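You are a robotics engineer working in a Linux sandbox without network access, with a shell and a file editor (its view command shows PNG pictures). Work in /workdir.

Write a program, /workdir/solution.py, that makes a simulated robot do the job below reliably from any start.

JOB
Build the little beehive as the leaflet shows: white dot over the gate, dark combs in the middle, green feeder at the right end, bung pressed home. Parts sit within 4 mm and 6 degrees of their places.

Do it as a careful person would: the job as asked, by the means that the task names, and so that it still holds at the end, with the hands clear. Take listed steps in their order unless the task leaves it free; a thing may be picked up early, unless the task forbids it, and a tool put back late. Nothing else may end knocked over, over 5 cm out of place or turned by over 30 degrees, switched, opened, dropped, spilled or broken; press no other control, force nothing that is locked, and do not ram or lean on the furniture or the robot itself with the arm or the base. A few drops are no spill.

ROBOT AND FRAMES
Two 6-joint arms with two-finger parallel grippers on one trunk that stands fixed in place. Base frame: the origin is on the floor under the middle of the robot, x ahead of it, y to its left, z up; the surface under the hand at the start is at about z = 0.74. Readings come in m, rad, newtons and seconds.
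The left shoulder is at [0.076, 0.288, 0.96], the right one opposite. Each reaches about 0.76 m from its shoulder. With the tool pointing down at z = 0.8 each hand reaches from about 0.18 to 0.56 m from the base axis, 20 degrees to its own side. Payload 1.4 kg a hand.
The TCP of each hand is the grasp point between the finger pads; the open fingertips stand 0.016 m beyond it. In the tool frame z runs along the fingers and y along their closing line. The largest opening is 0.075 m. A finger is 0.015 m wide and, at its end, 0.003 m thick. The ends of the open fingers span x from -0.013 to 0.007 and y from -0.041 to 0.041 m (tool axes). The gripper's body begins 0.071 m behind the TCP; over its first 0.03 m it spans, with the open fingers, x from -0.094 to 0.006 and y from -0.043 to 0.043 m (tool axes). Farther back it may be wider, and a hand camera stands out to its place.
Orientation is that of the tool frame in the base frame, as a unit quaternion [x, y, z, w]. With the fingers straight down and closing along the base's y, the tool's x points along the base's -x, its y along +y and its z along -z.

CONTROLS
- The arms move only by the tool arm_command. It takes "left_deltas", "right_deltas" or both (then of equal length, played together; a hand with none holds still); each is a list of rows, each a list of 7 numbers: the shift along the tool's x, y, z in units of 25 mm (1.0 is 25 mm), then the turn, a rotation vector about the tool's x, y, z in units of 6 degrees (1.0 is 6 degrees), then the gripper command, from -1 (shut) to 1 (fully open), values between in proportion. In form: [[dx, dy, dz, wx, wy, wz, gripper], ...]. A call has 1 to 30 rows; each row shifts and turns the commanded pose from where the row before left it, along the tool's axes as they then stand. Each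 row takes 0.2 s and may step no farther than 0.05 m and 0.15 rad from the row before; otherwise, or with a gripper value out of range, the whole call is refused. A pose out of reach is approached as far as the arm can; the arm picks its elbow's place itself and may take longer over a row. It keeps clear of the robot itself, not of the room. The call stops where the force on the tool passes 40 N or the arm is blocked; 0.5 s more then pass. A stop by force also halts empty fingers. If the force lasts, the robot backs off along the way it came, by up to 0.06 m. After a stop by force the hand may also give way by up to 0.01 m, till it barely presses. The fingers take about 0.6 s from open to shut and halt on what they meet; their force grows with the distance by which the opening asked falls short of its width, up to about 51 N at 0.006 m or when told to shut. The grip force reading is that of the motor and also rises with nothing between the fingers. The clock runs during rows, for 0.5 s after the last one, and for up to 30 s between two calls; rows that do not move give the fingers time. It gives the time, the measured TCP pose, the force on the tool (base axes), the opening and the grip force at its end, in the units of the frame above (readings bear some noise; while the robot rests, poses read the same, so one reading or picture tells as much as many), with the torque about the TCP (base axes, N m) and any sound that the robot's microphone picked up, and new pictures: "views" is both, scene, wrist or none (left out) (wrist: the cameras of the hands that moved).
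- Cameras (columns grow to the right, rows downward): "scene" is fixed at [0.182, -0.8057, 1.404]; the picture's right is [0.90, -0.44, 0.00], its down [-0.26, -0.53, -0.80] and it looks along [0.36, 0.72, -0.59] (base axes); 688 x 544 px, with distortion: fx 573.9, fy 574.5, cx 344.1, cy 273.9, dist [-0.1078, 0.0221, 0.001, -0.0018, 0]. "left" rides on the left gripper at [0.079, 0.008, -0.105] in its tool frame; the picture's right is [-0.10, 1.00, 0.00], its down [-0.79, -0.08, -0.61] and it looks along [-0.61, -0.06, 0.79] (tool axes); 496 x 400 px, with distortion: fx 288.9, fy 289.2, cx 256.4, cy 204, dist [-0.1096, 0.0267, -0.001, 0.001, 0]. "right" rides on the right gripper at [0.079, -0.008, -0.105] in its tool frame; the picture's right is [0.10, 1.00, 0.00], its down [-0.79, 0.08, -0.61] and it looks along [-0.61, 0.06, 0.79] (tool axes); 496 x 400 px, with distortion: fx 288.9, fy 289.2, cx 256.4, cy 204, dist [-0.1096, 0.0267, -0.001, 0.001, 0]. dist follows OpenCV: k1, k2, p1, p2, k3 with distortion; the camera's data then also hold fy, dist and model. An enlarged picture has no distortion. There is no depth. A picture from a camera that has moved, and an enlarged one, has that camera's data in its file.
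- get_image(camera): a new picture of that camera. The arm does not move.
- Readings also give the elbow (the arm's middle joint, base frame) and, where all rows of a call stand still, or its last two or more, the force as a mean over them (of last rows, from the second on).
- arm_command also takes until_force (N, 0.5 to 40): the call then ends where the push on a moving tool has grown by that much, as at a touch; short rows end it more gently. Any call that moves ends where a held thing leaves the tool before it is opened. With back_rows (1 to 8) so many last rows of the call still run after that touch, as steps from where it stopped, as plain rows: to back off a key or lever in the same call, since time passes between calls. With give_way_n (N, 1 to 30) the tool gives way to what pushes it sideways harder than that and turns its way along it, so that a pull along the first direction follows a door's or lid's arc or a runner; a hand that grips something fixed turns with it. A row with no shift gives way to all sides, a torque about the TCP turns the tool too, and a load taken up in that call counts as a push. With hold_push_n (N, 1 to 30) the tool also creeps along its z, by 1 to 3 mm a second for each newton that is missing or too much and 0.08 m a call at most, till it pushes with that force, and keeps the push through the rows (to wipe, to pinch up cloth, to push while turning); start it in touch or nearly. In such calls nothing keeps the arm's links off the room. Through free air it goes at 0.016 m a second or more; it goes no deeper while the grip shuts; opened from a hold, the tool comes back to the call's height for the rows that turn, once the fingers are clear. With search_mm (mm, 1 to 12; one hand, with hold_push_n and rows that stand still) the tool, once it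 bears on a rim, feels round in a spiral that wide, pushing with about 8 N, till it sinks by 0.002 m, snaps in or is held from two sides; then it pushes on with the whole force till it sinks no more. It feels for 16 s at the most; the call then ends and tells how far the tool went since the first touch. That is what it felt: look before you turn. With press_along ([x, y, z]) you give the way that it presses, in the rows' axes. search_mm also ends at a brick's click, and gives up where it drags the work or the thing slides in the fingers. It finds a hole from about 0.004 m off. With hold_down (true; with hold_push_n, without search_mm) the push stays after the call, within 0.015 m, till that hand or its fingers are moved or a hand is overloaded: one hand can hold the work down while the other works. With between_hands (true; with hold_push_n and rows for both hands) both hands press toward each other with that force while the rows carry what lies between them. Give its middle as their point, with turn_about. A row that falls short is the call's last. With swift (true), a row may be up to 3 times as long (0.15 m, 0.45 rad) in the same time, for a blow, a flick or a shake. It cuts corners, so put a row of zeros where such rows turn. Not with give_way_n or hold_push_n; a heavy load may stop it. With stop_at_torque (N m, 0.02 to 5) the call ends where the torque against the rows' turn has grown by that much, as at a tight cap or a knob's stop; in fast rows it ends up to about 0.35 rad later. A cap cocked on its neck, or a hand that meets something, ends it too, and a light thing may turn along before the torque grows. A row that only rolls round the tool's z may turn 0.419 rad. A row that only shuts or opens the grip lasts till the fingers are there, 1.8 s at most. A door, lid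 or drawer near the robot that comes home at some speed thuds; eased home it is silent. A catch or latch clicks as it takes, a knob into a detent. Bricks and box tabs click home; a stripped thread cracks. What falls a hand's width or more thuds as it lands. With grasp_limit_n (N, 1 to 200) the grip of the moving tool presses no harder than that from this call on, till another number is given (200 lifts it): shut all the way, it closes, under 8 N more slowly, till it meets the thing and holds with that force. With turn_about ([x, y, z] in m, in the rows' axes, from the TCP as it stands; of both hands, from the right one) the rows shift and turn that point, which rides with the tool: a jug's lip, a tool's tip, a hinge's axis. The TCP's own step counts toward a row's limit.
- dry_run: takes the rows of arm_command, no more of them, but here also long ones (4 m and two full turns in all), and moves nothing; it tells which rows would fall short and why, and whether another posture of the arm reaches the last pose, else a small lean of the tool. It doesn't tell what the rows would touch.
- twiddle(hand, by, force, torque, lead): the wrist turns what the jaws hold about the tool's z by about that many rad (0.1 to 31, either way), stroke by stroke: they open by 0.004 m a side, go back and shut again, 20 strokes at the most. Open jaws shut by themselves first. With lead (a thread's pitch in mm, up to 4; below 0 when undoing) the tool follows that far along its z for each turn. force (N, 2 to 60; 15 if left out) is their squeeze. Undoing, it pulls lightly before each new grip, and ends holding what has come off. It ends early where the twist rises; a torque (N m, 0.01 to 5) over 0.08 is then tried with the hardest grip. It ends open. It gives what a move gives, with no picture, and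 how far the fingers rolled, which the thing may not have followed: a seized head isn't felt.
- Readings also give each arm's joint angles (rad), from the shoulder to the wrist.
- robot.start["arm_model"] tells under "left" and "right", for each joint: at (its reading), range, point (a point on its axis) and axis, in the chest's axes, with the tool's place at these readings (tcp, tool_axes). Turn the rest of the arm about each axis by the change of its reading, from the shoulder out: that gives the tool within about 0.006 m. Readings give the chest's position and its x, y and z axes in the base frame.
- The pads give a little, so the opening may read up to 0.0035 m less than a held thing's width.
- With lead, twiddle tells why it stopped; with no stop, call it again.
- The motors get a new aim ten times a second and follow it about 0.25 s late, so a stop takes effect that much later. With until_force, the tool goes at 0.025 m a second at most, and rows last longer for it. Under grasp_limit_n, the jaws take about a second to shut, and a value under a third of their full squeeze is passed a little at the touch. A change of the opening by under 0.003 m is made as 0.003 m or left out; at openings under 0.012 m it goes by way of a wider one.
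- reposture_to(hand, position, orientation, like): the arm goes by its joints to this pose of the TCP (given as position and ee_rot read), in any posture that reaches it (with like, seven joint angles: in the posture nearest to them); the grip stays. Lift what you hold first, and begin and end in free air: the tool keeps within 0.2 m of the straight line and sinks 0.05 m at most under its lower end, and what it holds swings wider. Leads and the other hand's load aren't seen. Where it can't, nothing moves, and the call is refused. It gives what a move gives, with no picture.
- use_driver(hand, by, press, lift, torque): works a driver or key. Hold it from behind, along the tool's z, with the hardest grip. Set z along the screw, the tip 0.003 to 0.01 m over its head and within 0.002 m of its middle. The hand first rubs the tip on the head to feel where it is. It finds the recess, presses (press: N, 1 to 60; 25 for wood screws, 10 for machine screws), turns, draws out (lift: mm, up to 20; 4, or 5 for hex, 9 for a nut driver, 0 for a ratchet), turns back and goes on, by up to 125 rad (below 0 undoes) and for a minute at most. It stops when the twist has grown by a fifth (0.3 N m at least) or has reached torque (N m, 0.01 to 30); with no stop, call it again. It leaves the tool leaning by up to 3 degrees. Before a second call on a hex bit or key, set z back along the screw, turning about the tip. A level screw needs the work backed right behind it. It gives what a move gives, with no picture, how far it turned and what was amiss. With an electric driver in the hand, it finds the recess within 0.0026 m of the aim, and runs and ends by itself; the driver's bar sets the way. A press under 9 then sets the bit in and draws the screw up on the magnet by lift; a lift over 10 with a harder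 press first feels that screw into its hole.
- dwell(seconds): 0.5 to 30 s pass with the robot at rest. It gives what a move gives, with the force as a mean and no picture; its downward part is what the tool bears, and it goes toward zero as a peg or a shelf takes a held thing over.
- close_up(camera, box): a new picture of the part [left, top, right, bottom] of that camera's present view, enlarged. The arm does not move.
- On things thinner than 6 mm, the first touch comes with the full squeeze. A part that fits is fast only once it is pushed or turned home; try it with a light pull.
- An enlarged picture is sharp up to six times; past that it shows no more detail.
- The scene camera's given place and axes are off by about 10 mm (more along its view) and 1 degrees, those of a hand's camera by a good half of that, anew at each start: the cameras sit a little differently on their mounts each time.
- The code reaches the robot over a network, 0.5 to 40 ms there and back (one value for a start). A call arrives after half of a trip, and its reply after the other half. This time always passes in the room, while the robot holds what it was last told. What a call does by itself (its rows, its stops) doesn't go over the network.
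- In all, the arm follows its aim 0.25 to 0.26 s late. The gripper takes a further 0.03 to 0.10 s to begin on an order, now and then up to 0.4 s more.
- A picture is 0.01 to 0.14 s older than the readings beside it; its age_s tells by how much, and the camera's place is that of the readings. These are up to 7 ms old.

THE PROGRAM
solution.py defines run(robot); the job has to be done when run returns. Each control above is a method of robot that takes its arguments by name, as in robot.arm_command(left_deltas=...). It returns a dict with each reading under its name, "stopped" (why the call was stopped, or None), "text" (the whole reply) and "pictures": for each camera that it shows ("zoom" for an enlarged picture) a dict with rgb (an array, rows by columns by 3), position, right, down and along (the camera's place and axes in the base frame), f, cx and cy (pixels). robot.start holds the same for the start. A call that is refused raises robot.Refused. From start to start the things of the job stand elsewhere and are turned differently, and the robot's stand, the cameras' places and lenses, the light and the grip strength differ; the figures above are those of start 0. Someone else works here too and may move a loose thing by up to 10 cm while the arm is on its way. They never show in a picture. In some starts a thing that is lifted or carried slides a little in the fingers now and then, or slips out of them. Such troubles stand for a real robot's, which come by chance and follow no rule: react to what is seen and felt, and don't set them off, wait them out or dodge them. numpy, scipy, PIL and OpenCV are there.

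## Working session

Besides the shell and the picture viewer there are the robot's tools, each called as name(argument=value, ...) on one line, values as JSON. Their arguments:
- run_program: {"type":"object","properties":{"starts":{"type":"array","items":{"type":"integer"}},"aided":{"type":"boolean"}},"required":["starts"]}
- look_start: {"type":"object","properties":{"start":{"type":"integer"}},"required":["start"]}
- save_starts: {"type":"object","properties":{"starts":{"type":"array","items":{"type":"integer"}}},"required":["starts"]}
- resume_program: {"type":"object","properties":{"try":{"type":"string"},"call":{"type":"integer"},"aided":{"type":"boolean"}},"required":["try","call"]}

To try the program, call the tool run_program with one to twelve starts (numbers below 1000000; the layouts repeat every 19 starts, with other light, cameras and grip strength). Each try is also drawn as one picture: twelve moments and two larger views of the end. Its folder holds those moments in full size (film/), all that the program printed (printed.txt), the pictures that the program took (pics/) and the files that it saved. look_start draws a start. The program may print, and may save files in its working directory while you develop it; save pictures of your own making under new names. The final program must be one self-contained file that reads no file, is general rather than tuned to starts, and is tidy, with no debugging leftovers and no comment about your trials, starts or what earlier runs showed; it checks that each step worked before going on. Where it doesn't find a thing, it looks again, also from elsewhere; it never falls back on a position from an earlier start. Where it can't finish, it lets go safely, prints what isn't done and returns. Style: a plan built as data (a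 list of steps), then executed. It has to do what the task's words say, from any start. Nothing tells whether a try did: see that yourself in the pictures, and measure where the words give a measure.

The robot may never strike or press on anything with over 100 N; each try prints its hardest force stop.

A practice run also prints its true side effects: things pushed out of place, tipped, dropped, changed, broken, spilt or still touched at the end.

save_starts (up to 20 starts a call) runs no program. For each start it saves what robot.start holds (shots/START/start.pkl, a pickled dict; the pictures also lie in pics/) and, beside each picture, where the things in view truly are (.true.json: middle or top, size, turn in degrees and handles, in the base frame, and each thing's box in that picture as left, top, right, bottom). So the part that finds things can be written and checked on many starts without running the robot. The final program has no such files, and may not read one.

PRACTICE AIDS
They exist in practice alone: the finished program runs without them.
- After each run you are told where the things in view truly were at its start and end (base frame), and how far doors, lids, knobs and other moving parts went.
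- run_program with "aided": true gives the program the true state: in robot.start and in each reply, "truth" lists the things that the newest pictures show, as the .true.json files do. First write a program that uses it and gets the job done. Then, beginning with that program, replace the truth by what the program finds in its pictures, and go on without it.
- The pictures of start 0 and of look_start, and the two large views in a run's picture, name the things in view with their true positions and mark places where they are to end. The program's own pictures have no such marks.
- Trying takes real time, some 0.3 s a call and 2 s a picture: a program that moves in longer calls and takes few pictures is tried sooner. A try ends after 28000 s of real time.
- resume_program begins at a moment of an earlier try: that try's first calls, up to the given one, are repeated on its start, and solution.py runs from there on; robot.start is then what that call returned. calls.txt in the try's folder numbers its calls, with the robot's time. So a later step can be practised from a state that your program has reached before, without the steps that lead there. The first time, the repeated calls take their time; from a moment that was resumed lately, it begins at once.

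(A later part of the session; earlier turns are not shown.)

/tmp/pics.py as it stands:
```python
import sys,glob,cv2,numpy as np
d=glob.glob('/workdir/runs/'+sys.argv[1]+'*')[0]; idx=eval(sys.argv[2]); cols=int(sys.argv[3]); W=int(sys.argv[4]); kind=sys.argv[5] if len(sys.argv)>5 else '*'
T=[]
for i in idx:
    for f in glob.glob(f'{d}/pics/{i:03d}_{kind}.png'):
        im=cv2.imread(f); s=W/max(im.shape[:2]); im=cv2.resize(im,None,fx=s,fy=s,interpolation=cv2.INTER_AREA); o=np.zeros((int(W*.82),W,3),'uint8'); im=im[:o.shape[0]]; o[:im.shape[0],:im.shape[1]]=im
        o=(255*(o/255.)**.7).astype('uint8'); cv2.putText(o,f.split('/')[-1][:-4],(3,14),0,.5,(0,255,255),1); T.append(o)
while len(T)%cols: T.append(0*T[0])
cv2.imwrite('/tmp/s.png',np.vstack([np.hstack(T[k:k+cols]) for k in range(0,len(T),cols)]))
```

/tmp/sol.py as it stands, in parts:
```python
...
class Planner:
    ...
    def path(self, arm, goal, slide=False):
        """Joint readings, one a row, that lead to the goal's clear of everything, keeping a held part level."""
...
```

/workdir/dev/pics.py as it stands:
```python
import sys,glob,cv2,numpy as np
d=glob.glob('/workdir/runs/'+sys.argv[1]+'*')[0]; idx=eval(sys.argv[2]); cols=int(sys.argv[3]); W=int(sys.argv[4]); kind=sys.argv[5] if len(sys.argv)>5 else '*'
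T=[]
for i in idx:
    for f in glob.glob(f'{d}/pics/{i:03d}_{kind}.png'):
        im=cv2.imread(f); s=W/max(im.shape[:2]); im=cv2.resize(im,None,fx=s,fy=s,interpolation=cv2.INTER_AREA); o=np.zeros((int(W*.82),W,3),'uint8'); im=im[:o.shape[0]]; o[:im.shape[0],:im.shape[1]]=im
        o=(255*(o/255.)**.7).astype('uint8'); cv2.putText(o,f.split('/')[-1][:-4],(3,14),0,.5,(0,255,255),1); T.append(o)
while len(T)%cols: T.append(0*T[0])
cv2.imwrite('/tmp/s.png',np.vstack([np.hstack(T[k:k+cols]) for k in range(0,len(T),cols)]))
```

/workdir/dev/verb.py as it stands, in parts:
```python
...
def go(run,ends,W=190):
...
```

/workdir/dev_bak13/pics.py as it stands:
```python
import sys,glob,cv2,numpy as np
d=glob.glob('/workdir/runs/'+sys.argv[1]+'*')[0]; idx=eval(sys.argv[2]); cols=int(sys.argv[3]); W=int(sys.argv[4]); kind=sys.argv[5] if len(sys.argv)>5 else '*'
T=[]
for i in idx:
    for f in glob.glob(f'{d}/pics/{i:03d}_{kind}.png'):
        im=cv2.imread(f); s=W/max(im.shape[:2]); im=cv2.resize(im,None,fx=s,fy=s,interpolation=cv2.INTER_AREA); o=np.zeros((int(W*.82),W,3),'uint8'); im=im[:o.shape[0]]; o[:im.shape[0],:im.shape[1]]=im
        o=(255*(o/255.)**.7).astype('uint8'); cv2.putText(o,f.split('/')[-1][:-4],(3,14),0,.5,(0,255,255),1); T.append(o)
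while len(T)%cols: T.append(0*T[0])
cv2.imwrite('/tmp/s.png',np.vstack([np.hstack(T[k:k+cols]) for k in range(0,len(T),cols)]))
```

View /tmp/a.png

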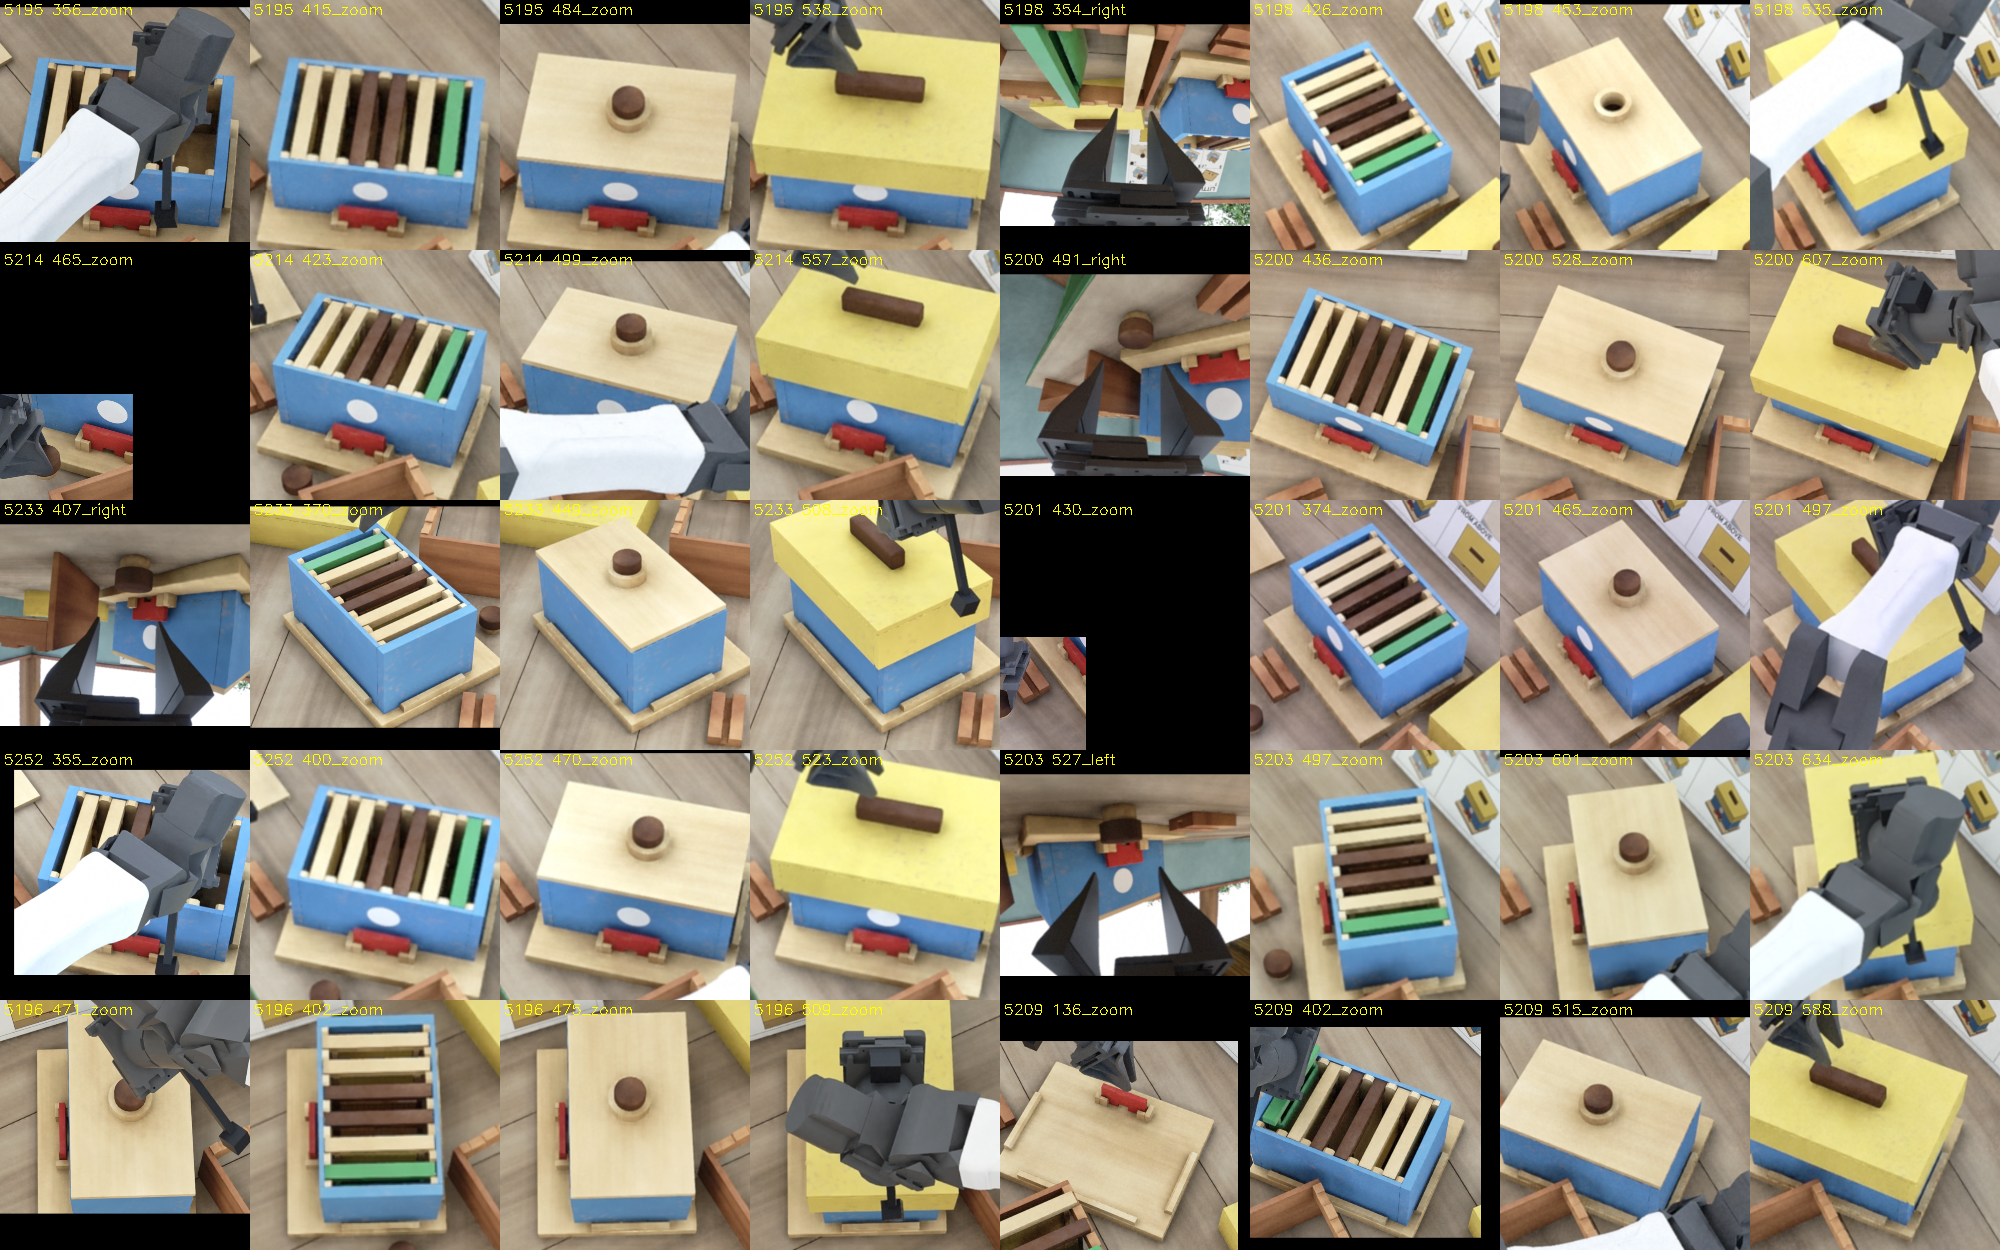

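View /workdir/runs/064_start5209/film.png

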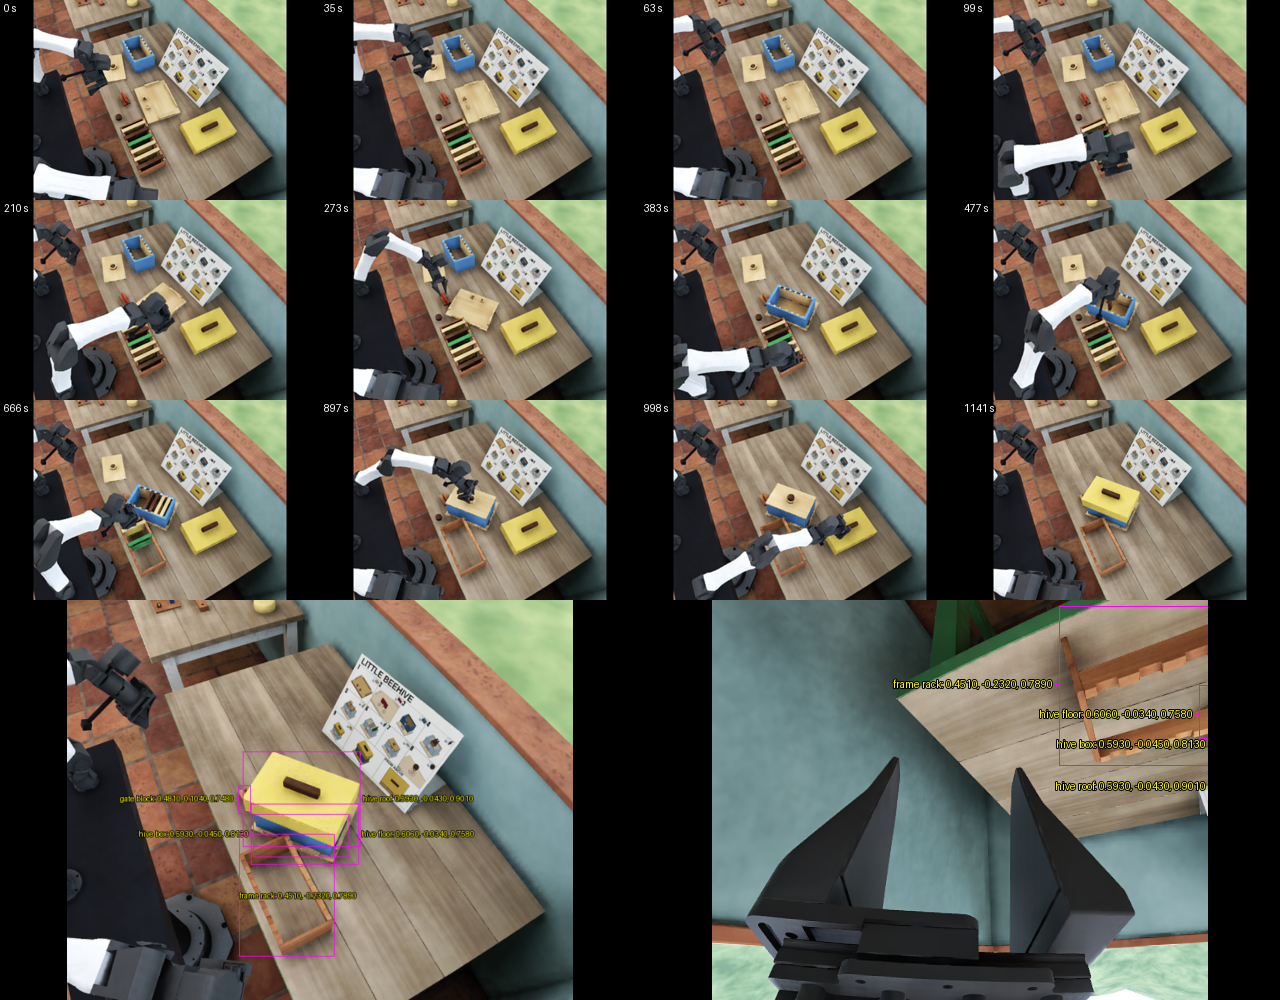

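```bash
cd /workdir/dev; python3 pics.py 064_start5209 "range(385,490)" 7 280 zoom; cmp ../solution.py cand5.py && echo same
```

```text
same
```

View /tmp/s.png

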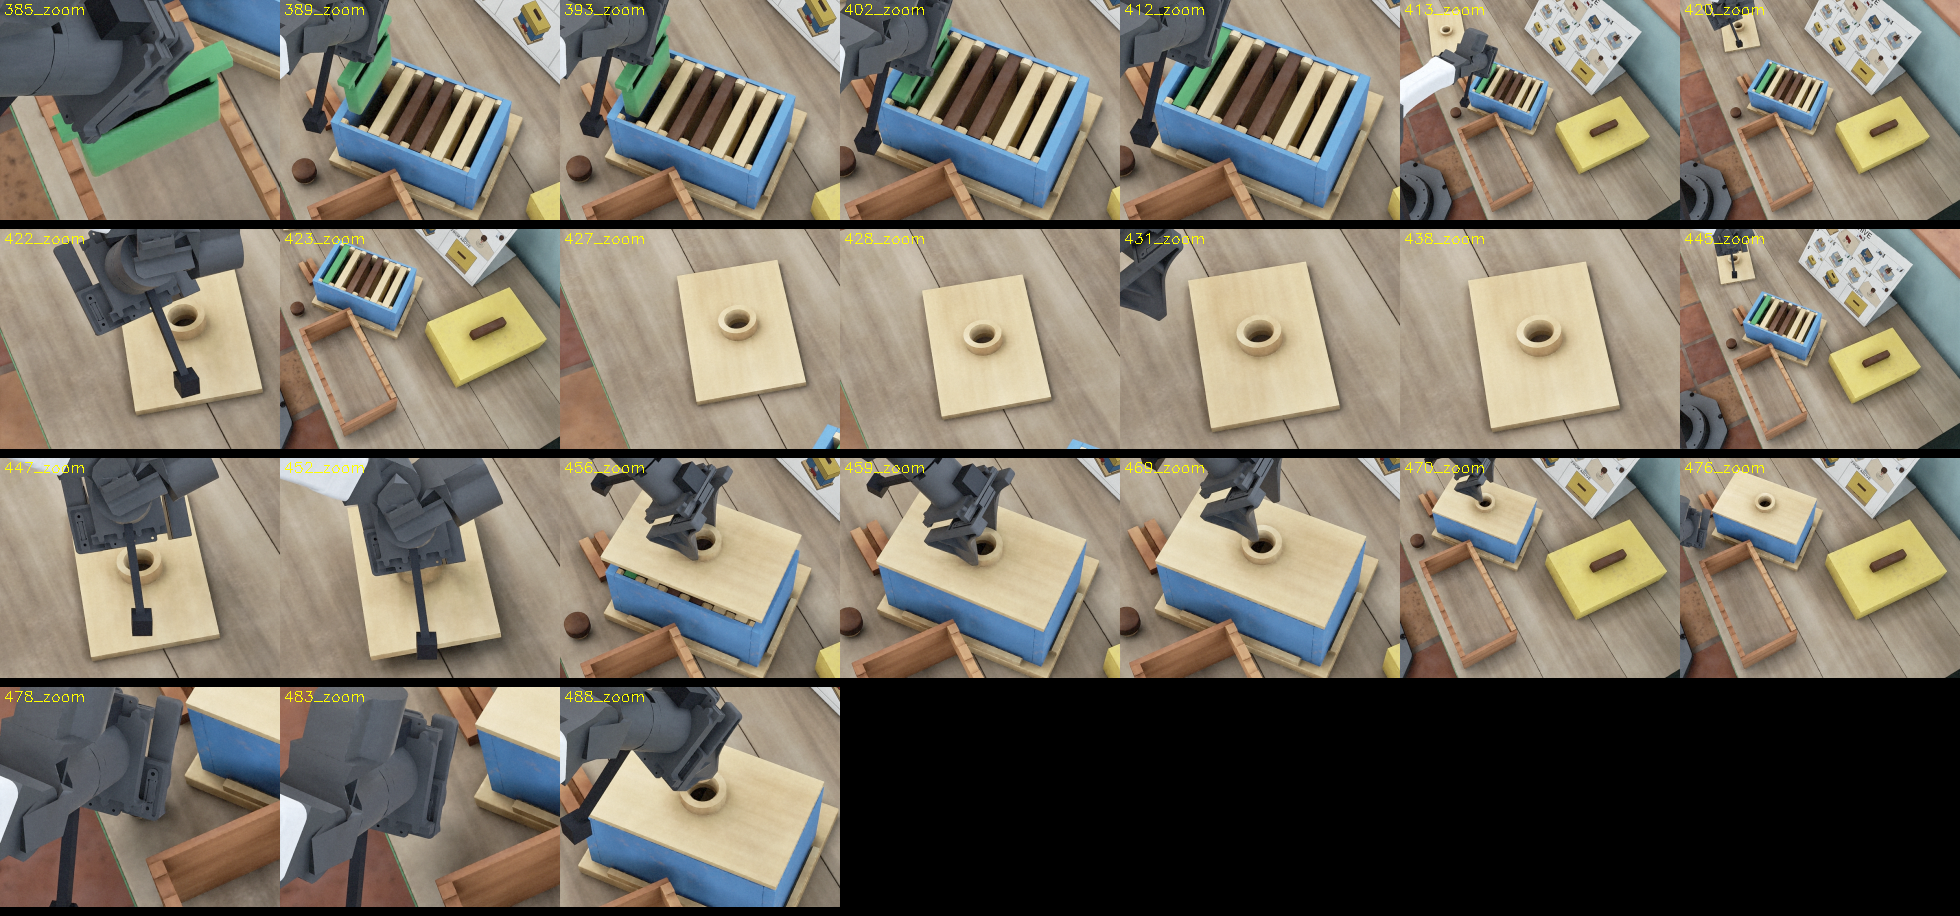

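run_program(starts=[5197,5199,5202,5204,5205,5206,5207,5208,5210,5211,5212,5213])

```text
start 5197: the program ran to its end; ended at 948 s after 494 calls; force stops 0; side effects: none; picture: runs/065_start5197/film.png
truly, at the start (base frame, m): hive floor middle [0.558, 0.176, 0.758], turned -94.0 degrees; entrance gate middle [0.341, 0.191, 0.765], turned -104.0 degrees; hive box middle [0.605, 0.484, 0.795], turned -88.0 degrees; foundation frame middle [0.377, -0.035, 0.797], turned -96.0 degrees; foundation frame middle [0.365, -0.158, 0.797], turned -96.0 degrees; comb frame middle [0.373, -0.076, 0.797], turned -96.0 degrees; comb frame middle [0.358, -0.239, 0.797], turned -96.0 degrees; foundation frame middle [0.362, -0.198, 0.797], turned -96.0 degrees; frame feeder middle [0.369, -0.117, 0.797], turned -96.0 degrees; crown board middle [0.375, 0.568, 0.752], turned -96.0 degrees; hive roof middle [0.591, -0.151, 0.785], turned -99.0 degrees; cork bung middle [0.394, 0.049, 0.755], turned 107.0 degrees; gate block middle [0.341, 0.191, 0.748], turned -104.0 degrees; frame rack middle [0.367, -0.137, 0.789], turned -96.0 degrees
truly, at the end (base frame, m): hive floor middle [0.52, 0.203, 0.758], turned -111.0 degrees; entrance gate middle [0.457, 0.227, 0.778], turned 69.0 degrees; hive box middle [0.536, 0.196, 0.813], turned -111.0 degrees; crown board middle [0.534, 0.197, 0.88], turned -111.0 degrees; hive roof middle [0.535, 0.196, 0.901], turned -110.0 degrees; cork bung middle [0.534, 0.197, 0.893], turned 144.0 degrees; frame rack middle [0.368, -0.137, 0.789], turned -96.0 degrees
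The beehive is built.

start 5199: the program ran to its end; ended at 904 s after 464 calls; force stops 0; side effects: none; picture: runs/065_start5199/film.png
truly, at the start (base frame, m): hive floor middle [0.657, 0.002, 0.758], turned 88.0 degrees; entrance gate middle [0.478, -0.002, 0.765], turned -72.0 degrees; hive box middle [0.688, 0.391, 0.795], turned -110.0 degrees; foundation frame middle [0.484, -0.221, 0.797], turned -92.0 degrees; foundation frame middle [0.48, -0.344, 0.797], turned -92.0 degrees; comb frame middle [0.483, -0.262, 0.797], turned -92.0 degrees; comb frame middle [0.477, -0.426, 0.797], turned -92.0 degrees; foundation frame middle [0.478, -0.385, 0.797], turned -92.0 degrees; frame feeder middle [0.481, -0.303, 0.797], turned -92.0 degrees; crown board middle [0.473, 0.335, 0.752], turned -84.0 degrees; hive roof middle [0.738, -0.389, 0.785], turned -57.0 degrees; cork bung middle [0.424, -0.147, 0.755], turned 14.0 degrees; gate block middle [0.478, -0.002, 0.748], turned -72.0 degrees; frame rack middle [0.481, -0.324, 0.789], turned -92.0 degrees
truly, at the end (base frame, m): hive floor middle [0.608, 0.061, 0.758], turned 125.0 degrees; hive box middle [0.594, 0.052, 0.813], turned 124.0 degrees; hive roof middle [0.597, 0.051, 0.901], turned 124.0 degrees; frame rack middle [0.483, -0.323, 0.789], turned -92.0 degrees
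The beehive is built.

start 5202: the program ran to its end; ended at 1213 s after 636 calls; force stops 0; side effects: none; picture: runs/065_start5202/film.png
truly, at the start (base frame, m): hive floor middle [0.601, 0.065, 0.758], turned 167.0 degrees; entrance gate middle [0.364, 0.097, 0.765], turned -73.0 degrees; hive box middle [0.658, 0.346, 0.795], turned -84.0 degrees; foundation frame middle [0.475, -0.2, 0.797], turned -95.0 degrees; foundation frame middle [0.464, -0.322, 0.797], turned -95.0 degrees; comb frame middle [0.471, -0.241, 0.797], turned -95.0 degrees; comb frame middle [0.457, -0.404, 0.797], turned -95.0 degrees; foundation frame middle [0.46, -0.363, 0.797], turned -95.0 degrees; frame feeder middle [0.467, -0.282, 0.797], turned -95.0 degrees; crown board middle [0.465, 0.406, 0.752], turned -89.0 degrees; hive roof middle [0.665, -0.239, 0.785], turned -86.0 degrees; cork bung middle [0.465, -0.111, 0.755], turned -37.0 degrees; gate block middle [0.364, 0.097, 0.748], turned -73.0 degrees; frame rack middle [0.466, -0.302, 0.789], turned -95.0 degrees
truly, at the end (base frame, m): hive floor middle [0.56, 0.056, 0.758], turned 163.0 degrees; hive box middle [0.555, 0.04, 0.813], turned 164.0 degrees; hive roof middle [0.553, 0.04, 0.901], turned 163.0 degrees; frame rack middle [0.468, -0.303, 0.789], turned -95.0 degrees
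The beehive is built.

start 5204: the program ran to its end; ended at 973 s after 514 calls; force stops 0; side effects: none; picture: runs/065_start5204/film.png
truly, at the start (base frame, m): hive floor middle [0.674, 0.001, 0.758], turned 85.0 degrees; entrance gate middle [0.486, 0.107, 0.765], turned -54.0 degrees; hive box middle [0.708, 0.371, 0.795], turned 11.0 degrees; foundation frame middle [0.463, -0.211, 0.797], turned -87.0 degrees; foundation frame middle [0.469, -0.334, 0.797], turned -87.0 degrees; comb frame middle [0.465, -0.252, 0.797], turned -87.0 degrees; comb frame middle [0.473, -0.416, 0.797], turned -87.0 degrees; foundation frame middle [0.471, -0.375, 0.797], turned -87.0 degrees; frame feeder middle [0.467, -0.293, 0.797], turned -87.0 degrees; crown board middle [0.463, 0.312, 0.752], turned -91.0 degrees; hive roof middle [0.701, -0.337, 0.785], turned -100.0 degrees; cork bung middle [0.432, 0.002, 0.755], turned -114.0 degrees; frame rack middle [0.468, -0.313, 0.789], turned -87.0 degrees; gate block middle [0.486, 0.107, 0.748], turned -54.0 degrees
truly, at the end (base frame, m): hive floor middle [0.585, -0.036, 0.758], turned 64.0 degrees; hive box middle [0.569, -0.028, 0.813], turned 64.0 degrees; crown board middle [0.568, -0.028, 0.88], turned -116.0 degrees; hive roof middle [0.569, -0.029, 0.901], turned 64.0 degrees; frame rack middle [0.469, -0.312, 0.789], turned -87.0 degrees; gate block middle [0.486, 0.107, 0.748], turned -54.0 degrees
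The beehive is built.

start 5205: the program ran to its end; ended at 953 s after 493 calls; force stops 0; side effects: none; picture: runs/065_start5205/film.png
truly, at the start (base frame, m): hive floor middle [0.647, -0.008, 0.758], turned 167.0 degrees; entrance gate middle [0.433, -0.015, 0.765], turned -98.0 degrees; hive box middle [0.755, 0.321, 0.795], turned -175.0 degrees; foundation frame middle [0.446, -0.207, 0.797], turned -90.0 degrees; foundation frame middle [0.447, -0.33, 0.797], turned -90.0 degrees; comb frame middle [0.446, -0.248, 0.797], turned -90.0 degrees; comb frame middle [0.447, -0.412, 0.797], turned -90.0 degrees; foundation frame middle [0.447, -0.371, 0.797], turned -90.0 degrees; frame feeder middle [0.446, -0.289, 0.797], turned -90.0 degrees; crown board middle [0.504, 0.35, 0.752], turned -84.0 degrees; hive roof middle [0.642, -0.39, 0.785], turned -85.0 degrees; cork bung middle [0.42, -0.118, 0.755], turned 88.0 degrees; gate block middle [0.433, -0.015, 0.748], turned -98.0 degrees; frame rack middle [0.446, -0.31, 0.789], turned -90.0 degrees
truly, at the end (base frame, m): hive floor middle [0.607, -0.073, 0.758], turned 148.0 degrees; hive box middle [0.598, -0.087, 0.813], turned 148.0 degrees; crown board middle [0.598, -0.086, 0.88], turned -32.0 degrees; hive roof middle [0.6, -0.087, 0.901], turned -32.0 degrees; frame rack middle [0.449, -0.31, 0.789], turned -90.0 degrees
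The beehive is built.

start 5206: the program ran to its end; ended at 933 s after 494 calls; force stops 0; side effects: none; picture: runs/065_start5206/film.png
truly, at the start (base frame, m): hive floor middle [0.608, 0.014, 0.758], turned -86.0 degrees; entrance gate middle [0.429, 0.048, 0.765], turned -120.0 degrees; hive box middle [0.709, 0.323, 0.795], turned -7.0 degrees; foundation frame middle [0.411, -0.193, 0.797], turned -92.0 degrees; foundation frame middle [0.407, -0.316, 0.797], turned -92.0 degrees; comb frame middle [0.409, -0.234, 0.797], turned -92.0 degrees; comb frame middle [0.404, -0.398, 0.797], turned -92.0 degrees; foundation frame middle [0.405, -0.357, 0.797], turned -92.0 degrees; frame feeder middle [0.408, -0.275, 0.797], turned -92.0 degrees; crown board middle [0.431, 0.3, 0.752], turned -94.0 degrees; hive roof middle [0.608, -0.347, 0.785], turned -82.0 degrees; cork bung middle [0.41, -0.062, 0.755], turned -102.0 degrees; frame rack middle [0.407, -0.295, 0.789], turned -92.0 degrees; gate block middle [0.429, 0.048, 0.748], turned -120.0 degrees
truly, at the end (base frame, m): hive floor middle [0.569, -0.029, 0.758], turned -96.0 degrees; entrance gate middle [0.502, -0.022, 0.778], turned -96.0 degrees; hive box middle [0.586, -0.031, 0.813], turned -96.0 degrees; crown board middle [0.585, -0.031, 0.88], turned -96.0 degrees; hive roof middle [0.587, -0.032, 0.901], turned 84.0 degrees; frame rack middle [0.41, -0.295, 0.789], turned -92.0 degrees
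The beehive is built.

start 5207: the program ran to its end; ended at 880 s after 453 calls; force stops 0; side effects: none; picture: runs/065_start5207/film.png
truly, at the start (base frame, m): hive floor middle [0.567, -0.016, 0.758], turned 9.0 degrees; entrance gate middle [0.359, 0.118, 0.765], turned -87.0 degrees; hive box middle [0.586, 0.338, 0.795], turned 88.0 degrees; foundation frame middle [0.362, -0.202, 0.797], turned -88.0 degrees; foundation frame middle [0.366, -0.325, 0.797], turned -88.0 degrees; comb frame middle [0.363, -0.243, 0.797], turned -88.0 degrees; comb frame middle [0.369, -0.407, 0.797], turned -88.0 degrees; foundation frame middle [0.368, -0.366, 0.797], turned -88.0 degrees; frame feeder middle [0.365, -0.284, 0.797], turned -88.0 degrees; crown board middle [0.396, 0.323, 0.752], turned -88.0 degrees; hive roof middle [0.582, -0.343, 0.785], turned -79.0 degrees; cork bung middle [0.353, -0.035, 0.755], turned 42.0 degrees; gate block middle [0.359, 0.118, 0.748], turned -87.0 degrees; frame rack middle [0.366, -0.305, 0.789], turned -88.0 degrees
truly, at the end (base frame, m): hive floor middle [0.514, 0.022, 0.758], turned 96.0 degrees; hive box middle [0.497, 0.02, 0.813], turned 96.0 degrees; crown board middle [0.496, 0.021, 0.88], turned -84.0 degrees; hive roof middle [0.495, 0.02, 0.901], turned 96.0 degrees; cork bung middle [0.496, 0.021, 0.893], turned -37.0 degrees; gate block middle [0.357, 0.117, 0.748], turned -87.0 degrees; frame rack middle [0.369, -0.304, 0.789], turned -88.0 degrees
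The beehive is built.

start 5208: the program ran to its end; ended at 1010 s after 496 calls; force stops 0; side effects: none; picture: runs/065_start5208/film.png
truly, at the start (base frame, m): hive floor middle [0.616, 0.057, 0.758], turned -80.0 degrees; entrance gate middle [0.412, 0.152, 0.765], turned -94.0 degrees; hive box middle [0.713, 0.446, 0.795], turned -137.0 degrees; foundation frame middle [0.404, -0.167, 0.797], turned -91.0 degrees; foundation frame middle [0.402, -0.29, 0.797], turned -91.0 degrees; comb frame middle [0.404, -0.208, 0.797], turned -91.0 degrees; comb frame middle [0.401, -0.372, 0.797], turned -91.0 degrees; foundation frame middle [0.402, -0.331, 0.797], turned -91.0 degrees; frame feeder middle [0.403, -0.249, 0.797], turned -91.0 degrees; crown board middle [0.471, 0.355, 0.752], turned -98.0 degrees; hive roof middle [0.619, -0.284, 0.785], turned -94.0 degrees; cork bung middle [0.368, -0.006, 0.755], turned -134.0 degrees; frame rack middle [0.403, -0.27, 0.789], turned -91.0 degrees; gate block middle [0.412, 0.152, 0.748], turned -94.0 degrees
truly, at the end (base frame, m): hive floor middle [0.558, 0.03, 0.758], turned 161.0 degrees; hive box middle [0.553, 0.013, 0.813], turned 161.0 degrees; crown board middle [0.554, 0.013, 0.88], turned 161.0 degrees; hive roof middle [0.553, 0.013, 0.901], turned 161.0 degrees; cork bung middle [0.554, 0.013, 0.893], turned -158.0 degrees; gate block middle [0.41, 0.152, 0.748], turned -94.0 degrees; frame rack middle [0.408, -0.27, 0.789], turned -90.0 degrees
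The beehive is built.

start 5210: the program ran to its end; ended at 963 s after 489 calls; force stops 0; side effects: none; picture: runs/065_start5210/film.png
truly, at the start (base frame, m): hive floor middle [0.67, 0.003, 0.758], turned 98.0 degrees; entrance gate middle [0.472, 0.191, 0.765], turned -118.0 degrees; hive box middle [0.699, 0.332, 0.795], turned 70.0 degrees; foundation frame middle [0.462, -0.134, 0.797], turned -93.0 degrees; foundation frame middle [0.456, -0.256, 0.797], turned -93.0 degrees; comb frame middle [0.46, -0.175, 0.797], turned -93.0 degrees; comb frame middle [0.451, -0.338, 0.797], turned -93.0 degrees; foundation frame middle [0.453, -0.297, 0.797], turned -93.0 degrees; frame feeder middle [0.458, -0.215, 0.797], turned -93.0 degrees; crown board middle [0.471, 0.385, 0.752], turned -80.0 degrees; hive roof middle [0.702, -0.339, 0.785], turned 90.0 degrees; cork bung middle [0.437, -0.005, 0.755], turned 174.0 degrees; gate block middle [0.472, 0.191, 0.748], turned -118.0 degrees; frame rack middle [0.457, -0.236, 0.789], turned -93.0 degrees
truly, at the end (base frame, m): hive floor middle [0.587, 0.032, 0.758], turned 122.0 degrees; hive box middle [0.572, 0.023, 0.813], turned 122.0 degrees; hive roof middle [0.573, 0.023, 0.901], turned -58.0 degrees; gate block middle [0.47, 0.191, 0.748], turned -118.0 degrees; frame rack middle [0.458, -0.237, 0.789], turned -93.0 degrees
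The beehive is built.

start 5211: the program ran to its end; ended at 874 s after 449 calls; force stops 0; side effects: none; picture: runs/065_start5211/film.png
truly, at the start (base frame, m): hive floor middle [0.615, 0.051, 0.758], turned -88.0 degrees; entrance gate middle [0.426, 0.059, 0.765], turned -83.0 degrees; hive box middle [0.61, 0.371, 0.795], turned -83.0 degrees; foundation frame middle [0.422, -0.15, 0.797], turned -96.0 degrees; foundation frame middle [0.409, -0.272, 0.797], turned -96.0 degrees; comb frame middle [0.418, -0.191, 0.797], turned -96.0 degrees; comb frame middle [0.4, -0.354, 0.797], turned -96.0 degrees; foundation frame middle [0.405, -0.313, 0.797], turned -96.0 degrees; frame feeder middle [0.413, -0.232, 0.797], turned -96.0 degrees; crown board middle [0.415, 0.339, 0.752], turned -94.0 degrees; hive roof middle [0.657, -0.375, 0.785], turned 124.0 degrees; cork bung middle [0.431, -0.026, 0.755], turned -151.0 degrees; frame rack middle [0.411, -0.252, 0.789], turned -96.0 degrees
truly, at the end (base frame, m): hive floor middle [0.58, 0.029, 0.758], turned -76.0 degrees; entrance gate middle [0.515, 0.011, 0.778], turned -75.0 degrees; hive box middle [0.597, 0.034, 0.813], turned -76.0 degrees; hive roof middle [0.598, 0.034, 0.901], turned -76.0 degrees; frame rack middle [0.415, -0.253, 0.789], turned -96.0 degrees; gate block middle [0.426, 0.059, 0.748], turned -83.0 degrees
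The beehive is built.

start 5212: the program ran to its end; ended at 898 s after 466 calls; force stops 0; side effects: none; picture: runs/065_start5212/film.png
truly, at the start (base frame, m): hive floor middle [0.616, 0.04, 0.758], turned -83.0 degrees; entrance gate middle [0.446, 0.116, 0.765], turned -87.0 degrees; hive box middle [0.707, 0.456, 0.795], turned 13.0 degrees; foundation frame middle [0.403, -0.16, 0.797], turned -90.0 degrees; foundation frame middle [0.403, -0.283, 0.797], turned -90.0 degrees; comb frame middle [0.403, -0.201, 0.797], turned -90.0 degrees; comb frame middle [0.403, -0.365, 0.797], turned -90.0 degrees; foundation frame middle [0.403, -0.324, 0.797], turned -90.0 degrees; frame feeder middle [0.403, -0.242, 0.797], turned -90.0 degrees; crown board middle [0.462, 0.406, 0.752], turned -82.0 degrees; hive roof middle [0.6, -0.27, 0.785], turned -79.0 degrees; cork bung middle [0.42, -0.024, 0.755], turned -63.0 degrees; gate block middle [0.446, 0.116, 0.748], turned -87.0 degrees; frame rack middle [0.403, -0.262, 0.789], turned -90.0 degrees
truly, at the end (base frame, m): hive floor middle [0.607, 0.043, 0.758], turned -76.0 degrees; entrance gate middle [0.541, 0.026, 0.778], turned -76.0 degrees; hive box middle [0.623, 0.047, 0.813], turned -75.0 degrees; hive roof middle [0.625, 0.047, 0.901], turned -76.0 degrees; frame rack middle [0.407, -0.263, 0.789], turned -90.0 degrees
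The beehive is built.

start 5213: the program ran to its end; ended at 917 s after 487 calls; force stops 0; side effects: none; picture: runs/065_start5213/film.png
truly, at the start (base frame, m): hive floor middle [0.58, 0.208, 0.758], turned -84.0 degrees; entrance gate middle [0.378, 0.235, 0.765], turned -93.0 degrees; hive box middle [0.669, 0.513, 0.795], turned -94.0 degrees; foundation frame middle [0.433, -0.017, 0.797], turned -87.0 degrees; foundation frame middle [0.439, -0.139, 0.797], turned -87.0 degrees; comb frame middle [0.435, -0.058, 0.797], turned -87.0 degrees; comb frame middle [0.444, -0.221, 0.797], turned -87.0 degrees; foundation frame middle [0.442, -0.18, 0.797], turned -87.0 degrees; frame feeder middle [0.437, -0.099, 0.797], turned -87.0 degrees; crown board middle [0.464, 0.574, 0.752], turned -107.0 degrees; hive roof middle [0.654, -0.13, 0.785], turned 103.0 degrees; cork bung middle [0.391, 0.064, 0.755], turned 34.0 degrees; gate block middle [0.378, 0.235, 0.748], turned -93.0 degrees; frame rack middle [0.438, -0.119, 0.789], turned -87.0 degrees
truly, at the end (base frame, m): hive floor middle [0.541, 0.225, 0.758], turned -74.0 degrees; entrance gate middle [0.476, 0.208, 0.778], turned 106.0 degrees; hive box middle [0.558, 0.23, 0.813], turned -75.0 degrees; hive roof middle [0.558, 0.231, 0.901], turned 105.0 degrees; gate block middle [0.379, 0.235, 0.748], turned -93.0 degrees; frame rack middle [0.439, -0.118, 0.789], turned -87.0 degrees
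The beehive is built.
```

```bash
cd /workdir; cmp solution.py dev/cand5.py && echo same; wc -l solution.py; cd /workdir/dev; export OMP_NUM_THREADS=1 OPENBLAS_NUM_THREADS=1; python3 -c "import ver; ver.go('065',{5197:(.536,.196,-111),5199:(.594,.052,124.5),5202:(.555,.04,163.5),5204:(.569,-.028,64),5205:(.598,-.087,148),5206:(.586,-.031,-96),5207:(.497,.02,96),5208:(.553,.013,161),5210:(.572,.023,122),5211:(.597,.034,-76),5212:(.623,.047,-75.5),5213:(.558,.23,-74.5)},'/tmp/a.png')"; cat ver.py verb.py; python3 -c "from PIL import Image; print(Image.open('/tmp/a.png').size)"
```

```text
same
2607 solution.py
# verification sheet: run prefix, dict start->(box x,y,yaw) true at end
import sys,glob,json,cv2,numpy as np
sys.path.insert(0,'/workdir/dev')
from s8_job import *
def go(run,ends,out='/tmp/s.png',W=250):
    rows=[]
    for st,(x,y,yaw) in ends.items():
        d=glob.glob(f'/workdir/runs/{run}_start{st}')[0]; B=flat(x,y,.758,math.radians(yaw))
        fs=sorted(glob.glob(d+'/pics/*_zoom.json')+glob.glob(d+'/pics/*_left.json')+glob.glob(d+'/pics/*_right.json'),key=lambda f:int(f.split('/')[-1].split('_')[0])); R=[]
        for f in fs:
            j=json.load(open(f)); im=cv2.imread(f[:-5]+'.png')[...,::-1]; j['rgb']=im; j.setdefault('f',j.get('fx'))
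            v=View(j,Body('c',None,camera_pose(j))); P=apply(B,block((-.13,.13),(-.1,.09),(-.018,.15),0)[0]); uv,z=v.project(P)
            top=v.project(apply(B,block((-.1,.1),(-.06,.06),(.11,),0)[0]))[0]
            if z.min()<.03: continue
            m=np.zeros(im.shape[:2],np.uint8); cv2.fillConvexPoly(m,cv2.convexHull(np.clip(top,-2e3,2e3).astype(np.int32)),1)
            t=tones(v.soft[m>0]) if m.sum()>200 else None
            fr=[float((suits(t,k)>.6).mean()) for k in (GREEN,DARK,PINE,YELLOW,BLACK)] if t else [0]*5
            g=v.project(apply(B,block((-.05,.05),(-.1,-.07),(-.002,.04),0)[0]))[0]; m=np.zeros(im.shape[:2],np.uint8); cv2.fillConvexPoly(m,cv2.convexHull(np.clip(g,-2e3,2e3).astype(np.int32)),1)
            red=(suits(tones(v.soft[m>0]),RED)>.6).sum() if m.any() else 0
            dt=v.project(apply(B,np.insert(circle(.018,12)+(0,.0654),1,-.0735,axis=1)))[0]; m=np.zeros(im.shape[:2],np.uint8); cv2.fillConvexPoly(m,cv2.convexHull(np.clip(dt,-2e3,2e3).astype(np.int32)),1)
            front=apply(inv(B),v.camera.T[:3,3])[1]<-.09
            wh=(suits(tones(v.soft[m>0]),WHITE)>.5).sum()*front if m.any() else 0
            R.append(dict(f=f,zoom='zoom' in f,uv=uv,fr=fr,all=v.inside(top,0).all(),red=red,wh=wh))
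        Z=[r for r in R if r['zoom'] and r['all']]
        G=[r for r in Z if r['fr'][0]>.04]; late=G[-12:]
        full=max(late,key=lambda r:r['fr'][0]+r['fr'][1]-2*r['fr'][4]+.004*late.index(r))
        after=Z[Z.index(G[-1])+1:]; C=[r for r in after if r['fr'][1]>.02 and r['fr'][2]>.55 and r['fr'][4]<.03 and r['fr'][3]<.5] or after
        gate=max(R,key=lambda r:min(r['red'],3*r['wh'])+.02*r['red'])
        row=[]
        for r in (gate,full,C[-1],Z[-1]):
            im=cv2.imread(r['f'][:-5]+'.png'); lo,hi=r['uv'].min(0),r['uv'].max(0); c=(lo+hi)/2; h=(hi-lo).max()/2
            if not r['zoom']: c,h=np.array([248,200]),248
            M=np.array([[W/2/h,0,W/2-c[0]*W/2/h],[0,W/2/h,W/2-c[1]*W/2/h]]); o=cv2.warpAffine(cv2.GaussianBlur(im,(0,0),.7),M,(W,W))
            o=(255*(o/255.)**.7).astype('uint8'); cv2.putText(o,f"{st} {r['f'].split('/')[-1][:-5]}",(3,14),0,.5,(0,255,255),1); row.append(o)
        rows.append(np.hstack(row))
    if len(rows)%2: rows.append(0*rows[0])
    n=len(rows)//2; cv2.imwrite(out,np.hstack([np.vstack(rows[:n]),np.vstack(rows[n:])]))
# bung sheet: the sharpest late pictures of the bung's place, before the roof goes on
import sys,glob,json,cv2,numpy as np
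sys.path.insert(0,'/workdir/dev')
from s8_job import *
def go(run,ends,W=190):
    rows=[]
    for st,(x,y,yaw) in ends.items():
        d=glob.glob(f'/workdir/runs/{run}_start{st}')[0]; c=np.array([x,y,.89]); R=[]
        for f in sorted(glob.glob(d+'/pics/*_zoom.json'),key=lambda f:int(f.split('/')[-1].split('_')[0]))[-45:]:
            j=json.load(open(f)); im=cv2.imread(f[:-5]+'.png'); j['rgb']=im[...,::-1]; j.setdefault('f',j.get('fx'))
            v=View(j,Body('c',None,camera_pose(j))); uv,z=v.project(c[None]); h=.06*j['f']/z[0]
            if not v.inside(c[None]@np.eye(3) if 0 else uv,0).all(): continue
            M=np.array([[W/2/h,0,W/2-uv[0,0]*W/2/h],[0,W/2/h,W/2-uv[0,1]*W/2/h]]); o=cv2.warpAffine(im,M,(W,W))
            t=tones(cv2.GaussianBlur(o[...,::-1].astype('float32'),(0,0),1).reshape(-1,3)) if 0 else None
            b,g,r=cv2.GaussianBlur(o,(0,0),1.5).astype(float).transpose(2,0,1)+1
            brown=((r/g>1.25)&(r<170)&(g/b>1.05))[40:150,40:150].mean(); yellow=((g/b>1.6)&(r/g<1.2)).mean()
            if brown>.04 and yellow<.25:
                o=(255*(o/255.)**.7).astype('uint8'); cv2.putText(o,f"{st} {f.split('/')[-1][:3]}",(3,14),0,.5,(0,255,255),1); R.append(o)
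        R=R[-10:]; rows.append(np.hstack(R+[np.zeros((W,W,3),'uint8')]*(10-len(R))))
    cv2.imwrite('/tmp/s.png',np.vstack(rows))
(2000, 1250)Traceback (most recent call last):
  File "<string>", line 1, in <module>
    import ver; ver.go('065',{5197:(.536,.196,-111),5199:(.594,.052,124.5),5202:(.555,.04,163.5),5204:(.569,-.028,64),5205:(.598,-.087,148),5206:(.586,-.031,-96),5207:(.497,.02,96),5208:(.553,.013,161),5210:(.572,.023,122),5211:(.597,.034,-76),5212:(.623,.047,-75.5),5213:(.558,.23,-74.5)},'/tmp/a.png')
                ~~~~~~^^^^^^^^^^^^^^^^^^^^^^^^^^^^^^^^^^^^^^^^^^^^^^^^^^^^^^^^^^^^^^^^^^^^^^^^^^^^^^^^^^^^^^^^^^^^^^^^^^^^^^^^^^^^^^^^^^^^^^^^^^^^^^^^^^^^^^^^^^^^^^^^^^^^^^^^^^^^^^^^^^^^^^^^^^^^^^^^^^^^^^^^^^^^^^^^^^^^^^^^^^^^^^^^^^^^^^^^^^^^^^^^^^^^^^^^^^^^^^^^^^^^^^^^^^^^^^^^^^^^^^^^^^^^^^^^^^^^^^^^^
  File "/workdir/dev/ver.py", line 26, in go
    full=max(late,key=lambda r:r['fr'][0]+r['fr'][1]-2*r['fr'][4]+.004*late.index(r))
ValueError: max() iterable argument is empty
```

```bash
cd /workdir/dev; export OMP_NUM_THREADS=1 OPENBLAS_NUM_THREADS=1; cat > /tmp/v65.py <<'E'
import sys; sys.path.insert(0,'/workdir/dev')
import ver
from multiprocessing import Pool
D={5197:(.536,.196,-111),5199:(.594,.052,124.5),5202:(.555,.04,163.5),5204:(.569,-.028,64),5205:(.598,-.087,148),5206:(.586,-.031,-96),5207:(.497,.02,96),5208:(.553,.013,161),5210:(.572,.023,122),5211:(.597,.034,-76),5212:(.623,.047,-75.5),5213:(.558,.23,-74.5)}
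def one(k):
    try: ver.go('065',{k:D[k]},f'/tmp/v_{k}.png'); return k,'ok'
    except Exception as e: return k,repr(e)
with Pool(4) as p: print(p.map(one,list(D)))
E
python3 /tmp/v65.py; for d in /workdir/runs/065_start*; do echo $d $(ls $d/pics | wc -l) $(wc -l < $d/calls.txt) $(cat $d/printed.txt | tail -2); done; ls /workdir/runs/065_start5197; df -h /workdir | tail -1
```

```text
[(5197, "ValueError('max() iterable argument is empty')"), (5199, 'ok'), (5202, 'ok'), (5204, 'ok'), (5205, 'ok'), (5206, 'ok'), (5207, 'ok'), (5208, 'ok'), (5210, 'ok'), (5211, 'ok'), (5212, 'ok'), (5213, 'ok')]
/workdir/runs/065_start5197 408 494 The beehive is built.
/workdir/runs/065_start5199 372 464 The beehive is built.
/workdir/runs/065_start5202 490 636 The beehive is built.
/workdir/runs/065_start5204 438 514 The beehive is built.
/workdir/runs/065_start5205 406 493 The beehive is built.
/workdir/runs/065_start5206 400 494 The beehive is built.
/workdir/runs/065_start5207 368 453 The beehive is built.
/workdir/runs/065_start5208 412 496 The beehive is built.
/workdir/runs/065_start5210 414 489 The beehive is built.
/workdir/runs/065_start5211 376 449 The beehive is built.
/workdir/runs/065_start5212 388 466 The beehive is built.
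/workdir/runs/065_start5213 410 487 The beehive is built.
calls.txt
film
film.png
pics
printed.txt
solution.py
/dev/vda        252G   44G   38G  54% /
```

```bash
cd /workdir/dev; python3 - <<'E'
import cv2,numpy as np
ks=[5199,5202,5204,5205,5206,5207,5208,5210,5211,5212,5213]
rows=[cv2.imread(f'/tmp/v_{k}.png')[:, :1000] for k in ks]
rows.append(0*rows[0])
cv2.imwrite('/tmp/a.png',np.hstack([np.vstack(rows[:6]),np.vstack(rows[6:])]))
E
```

```text
(no output)
```

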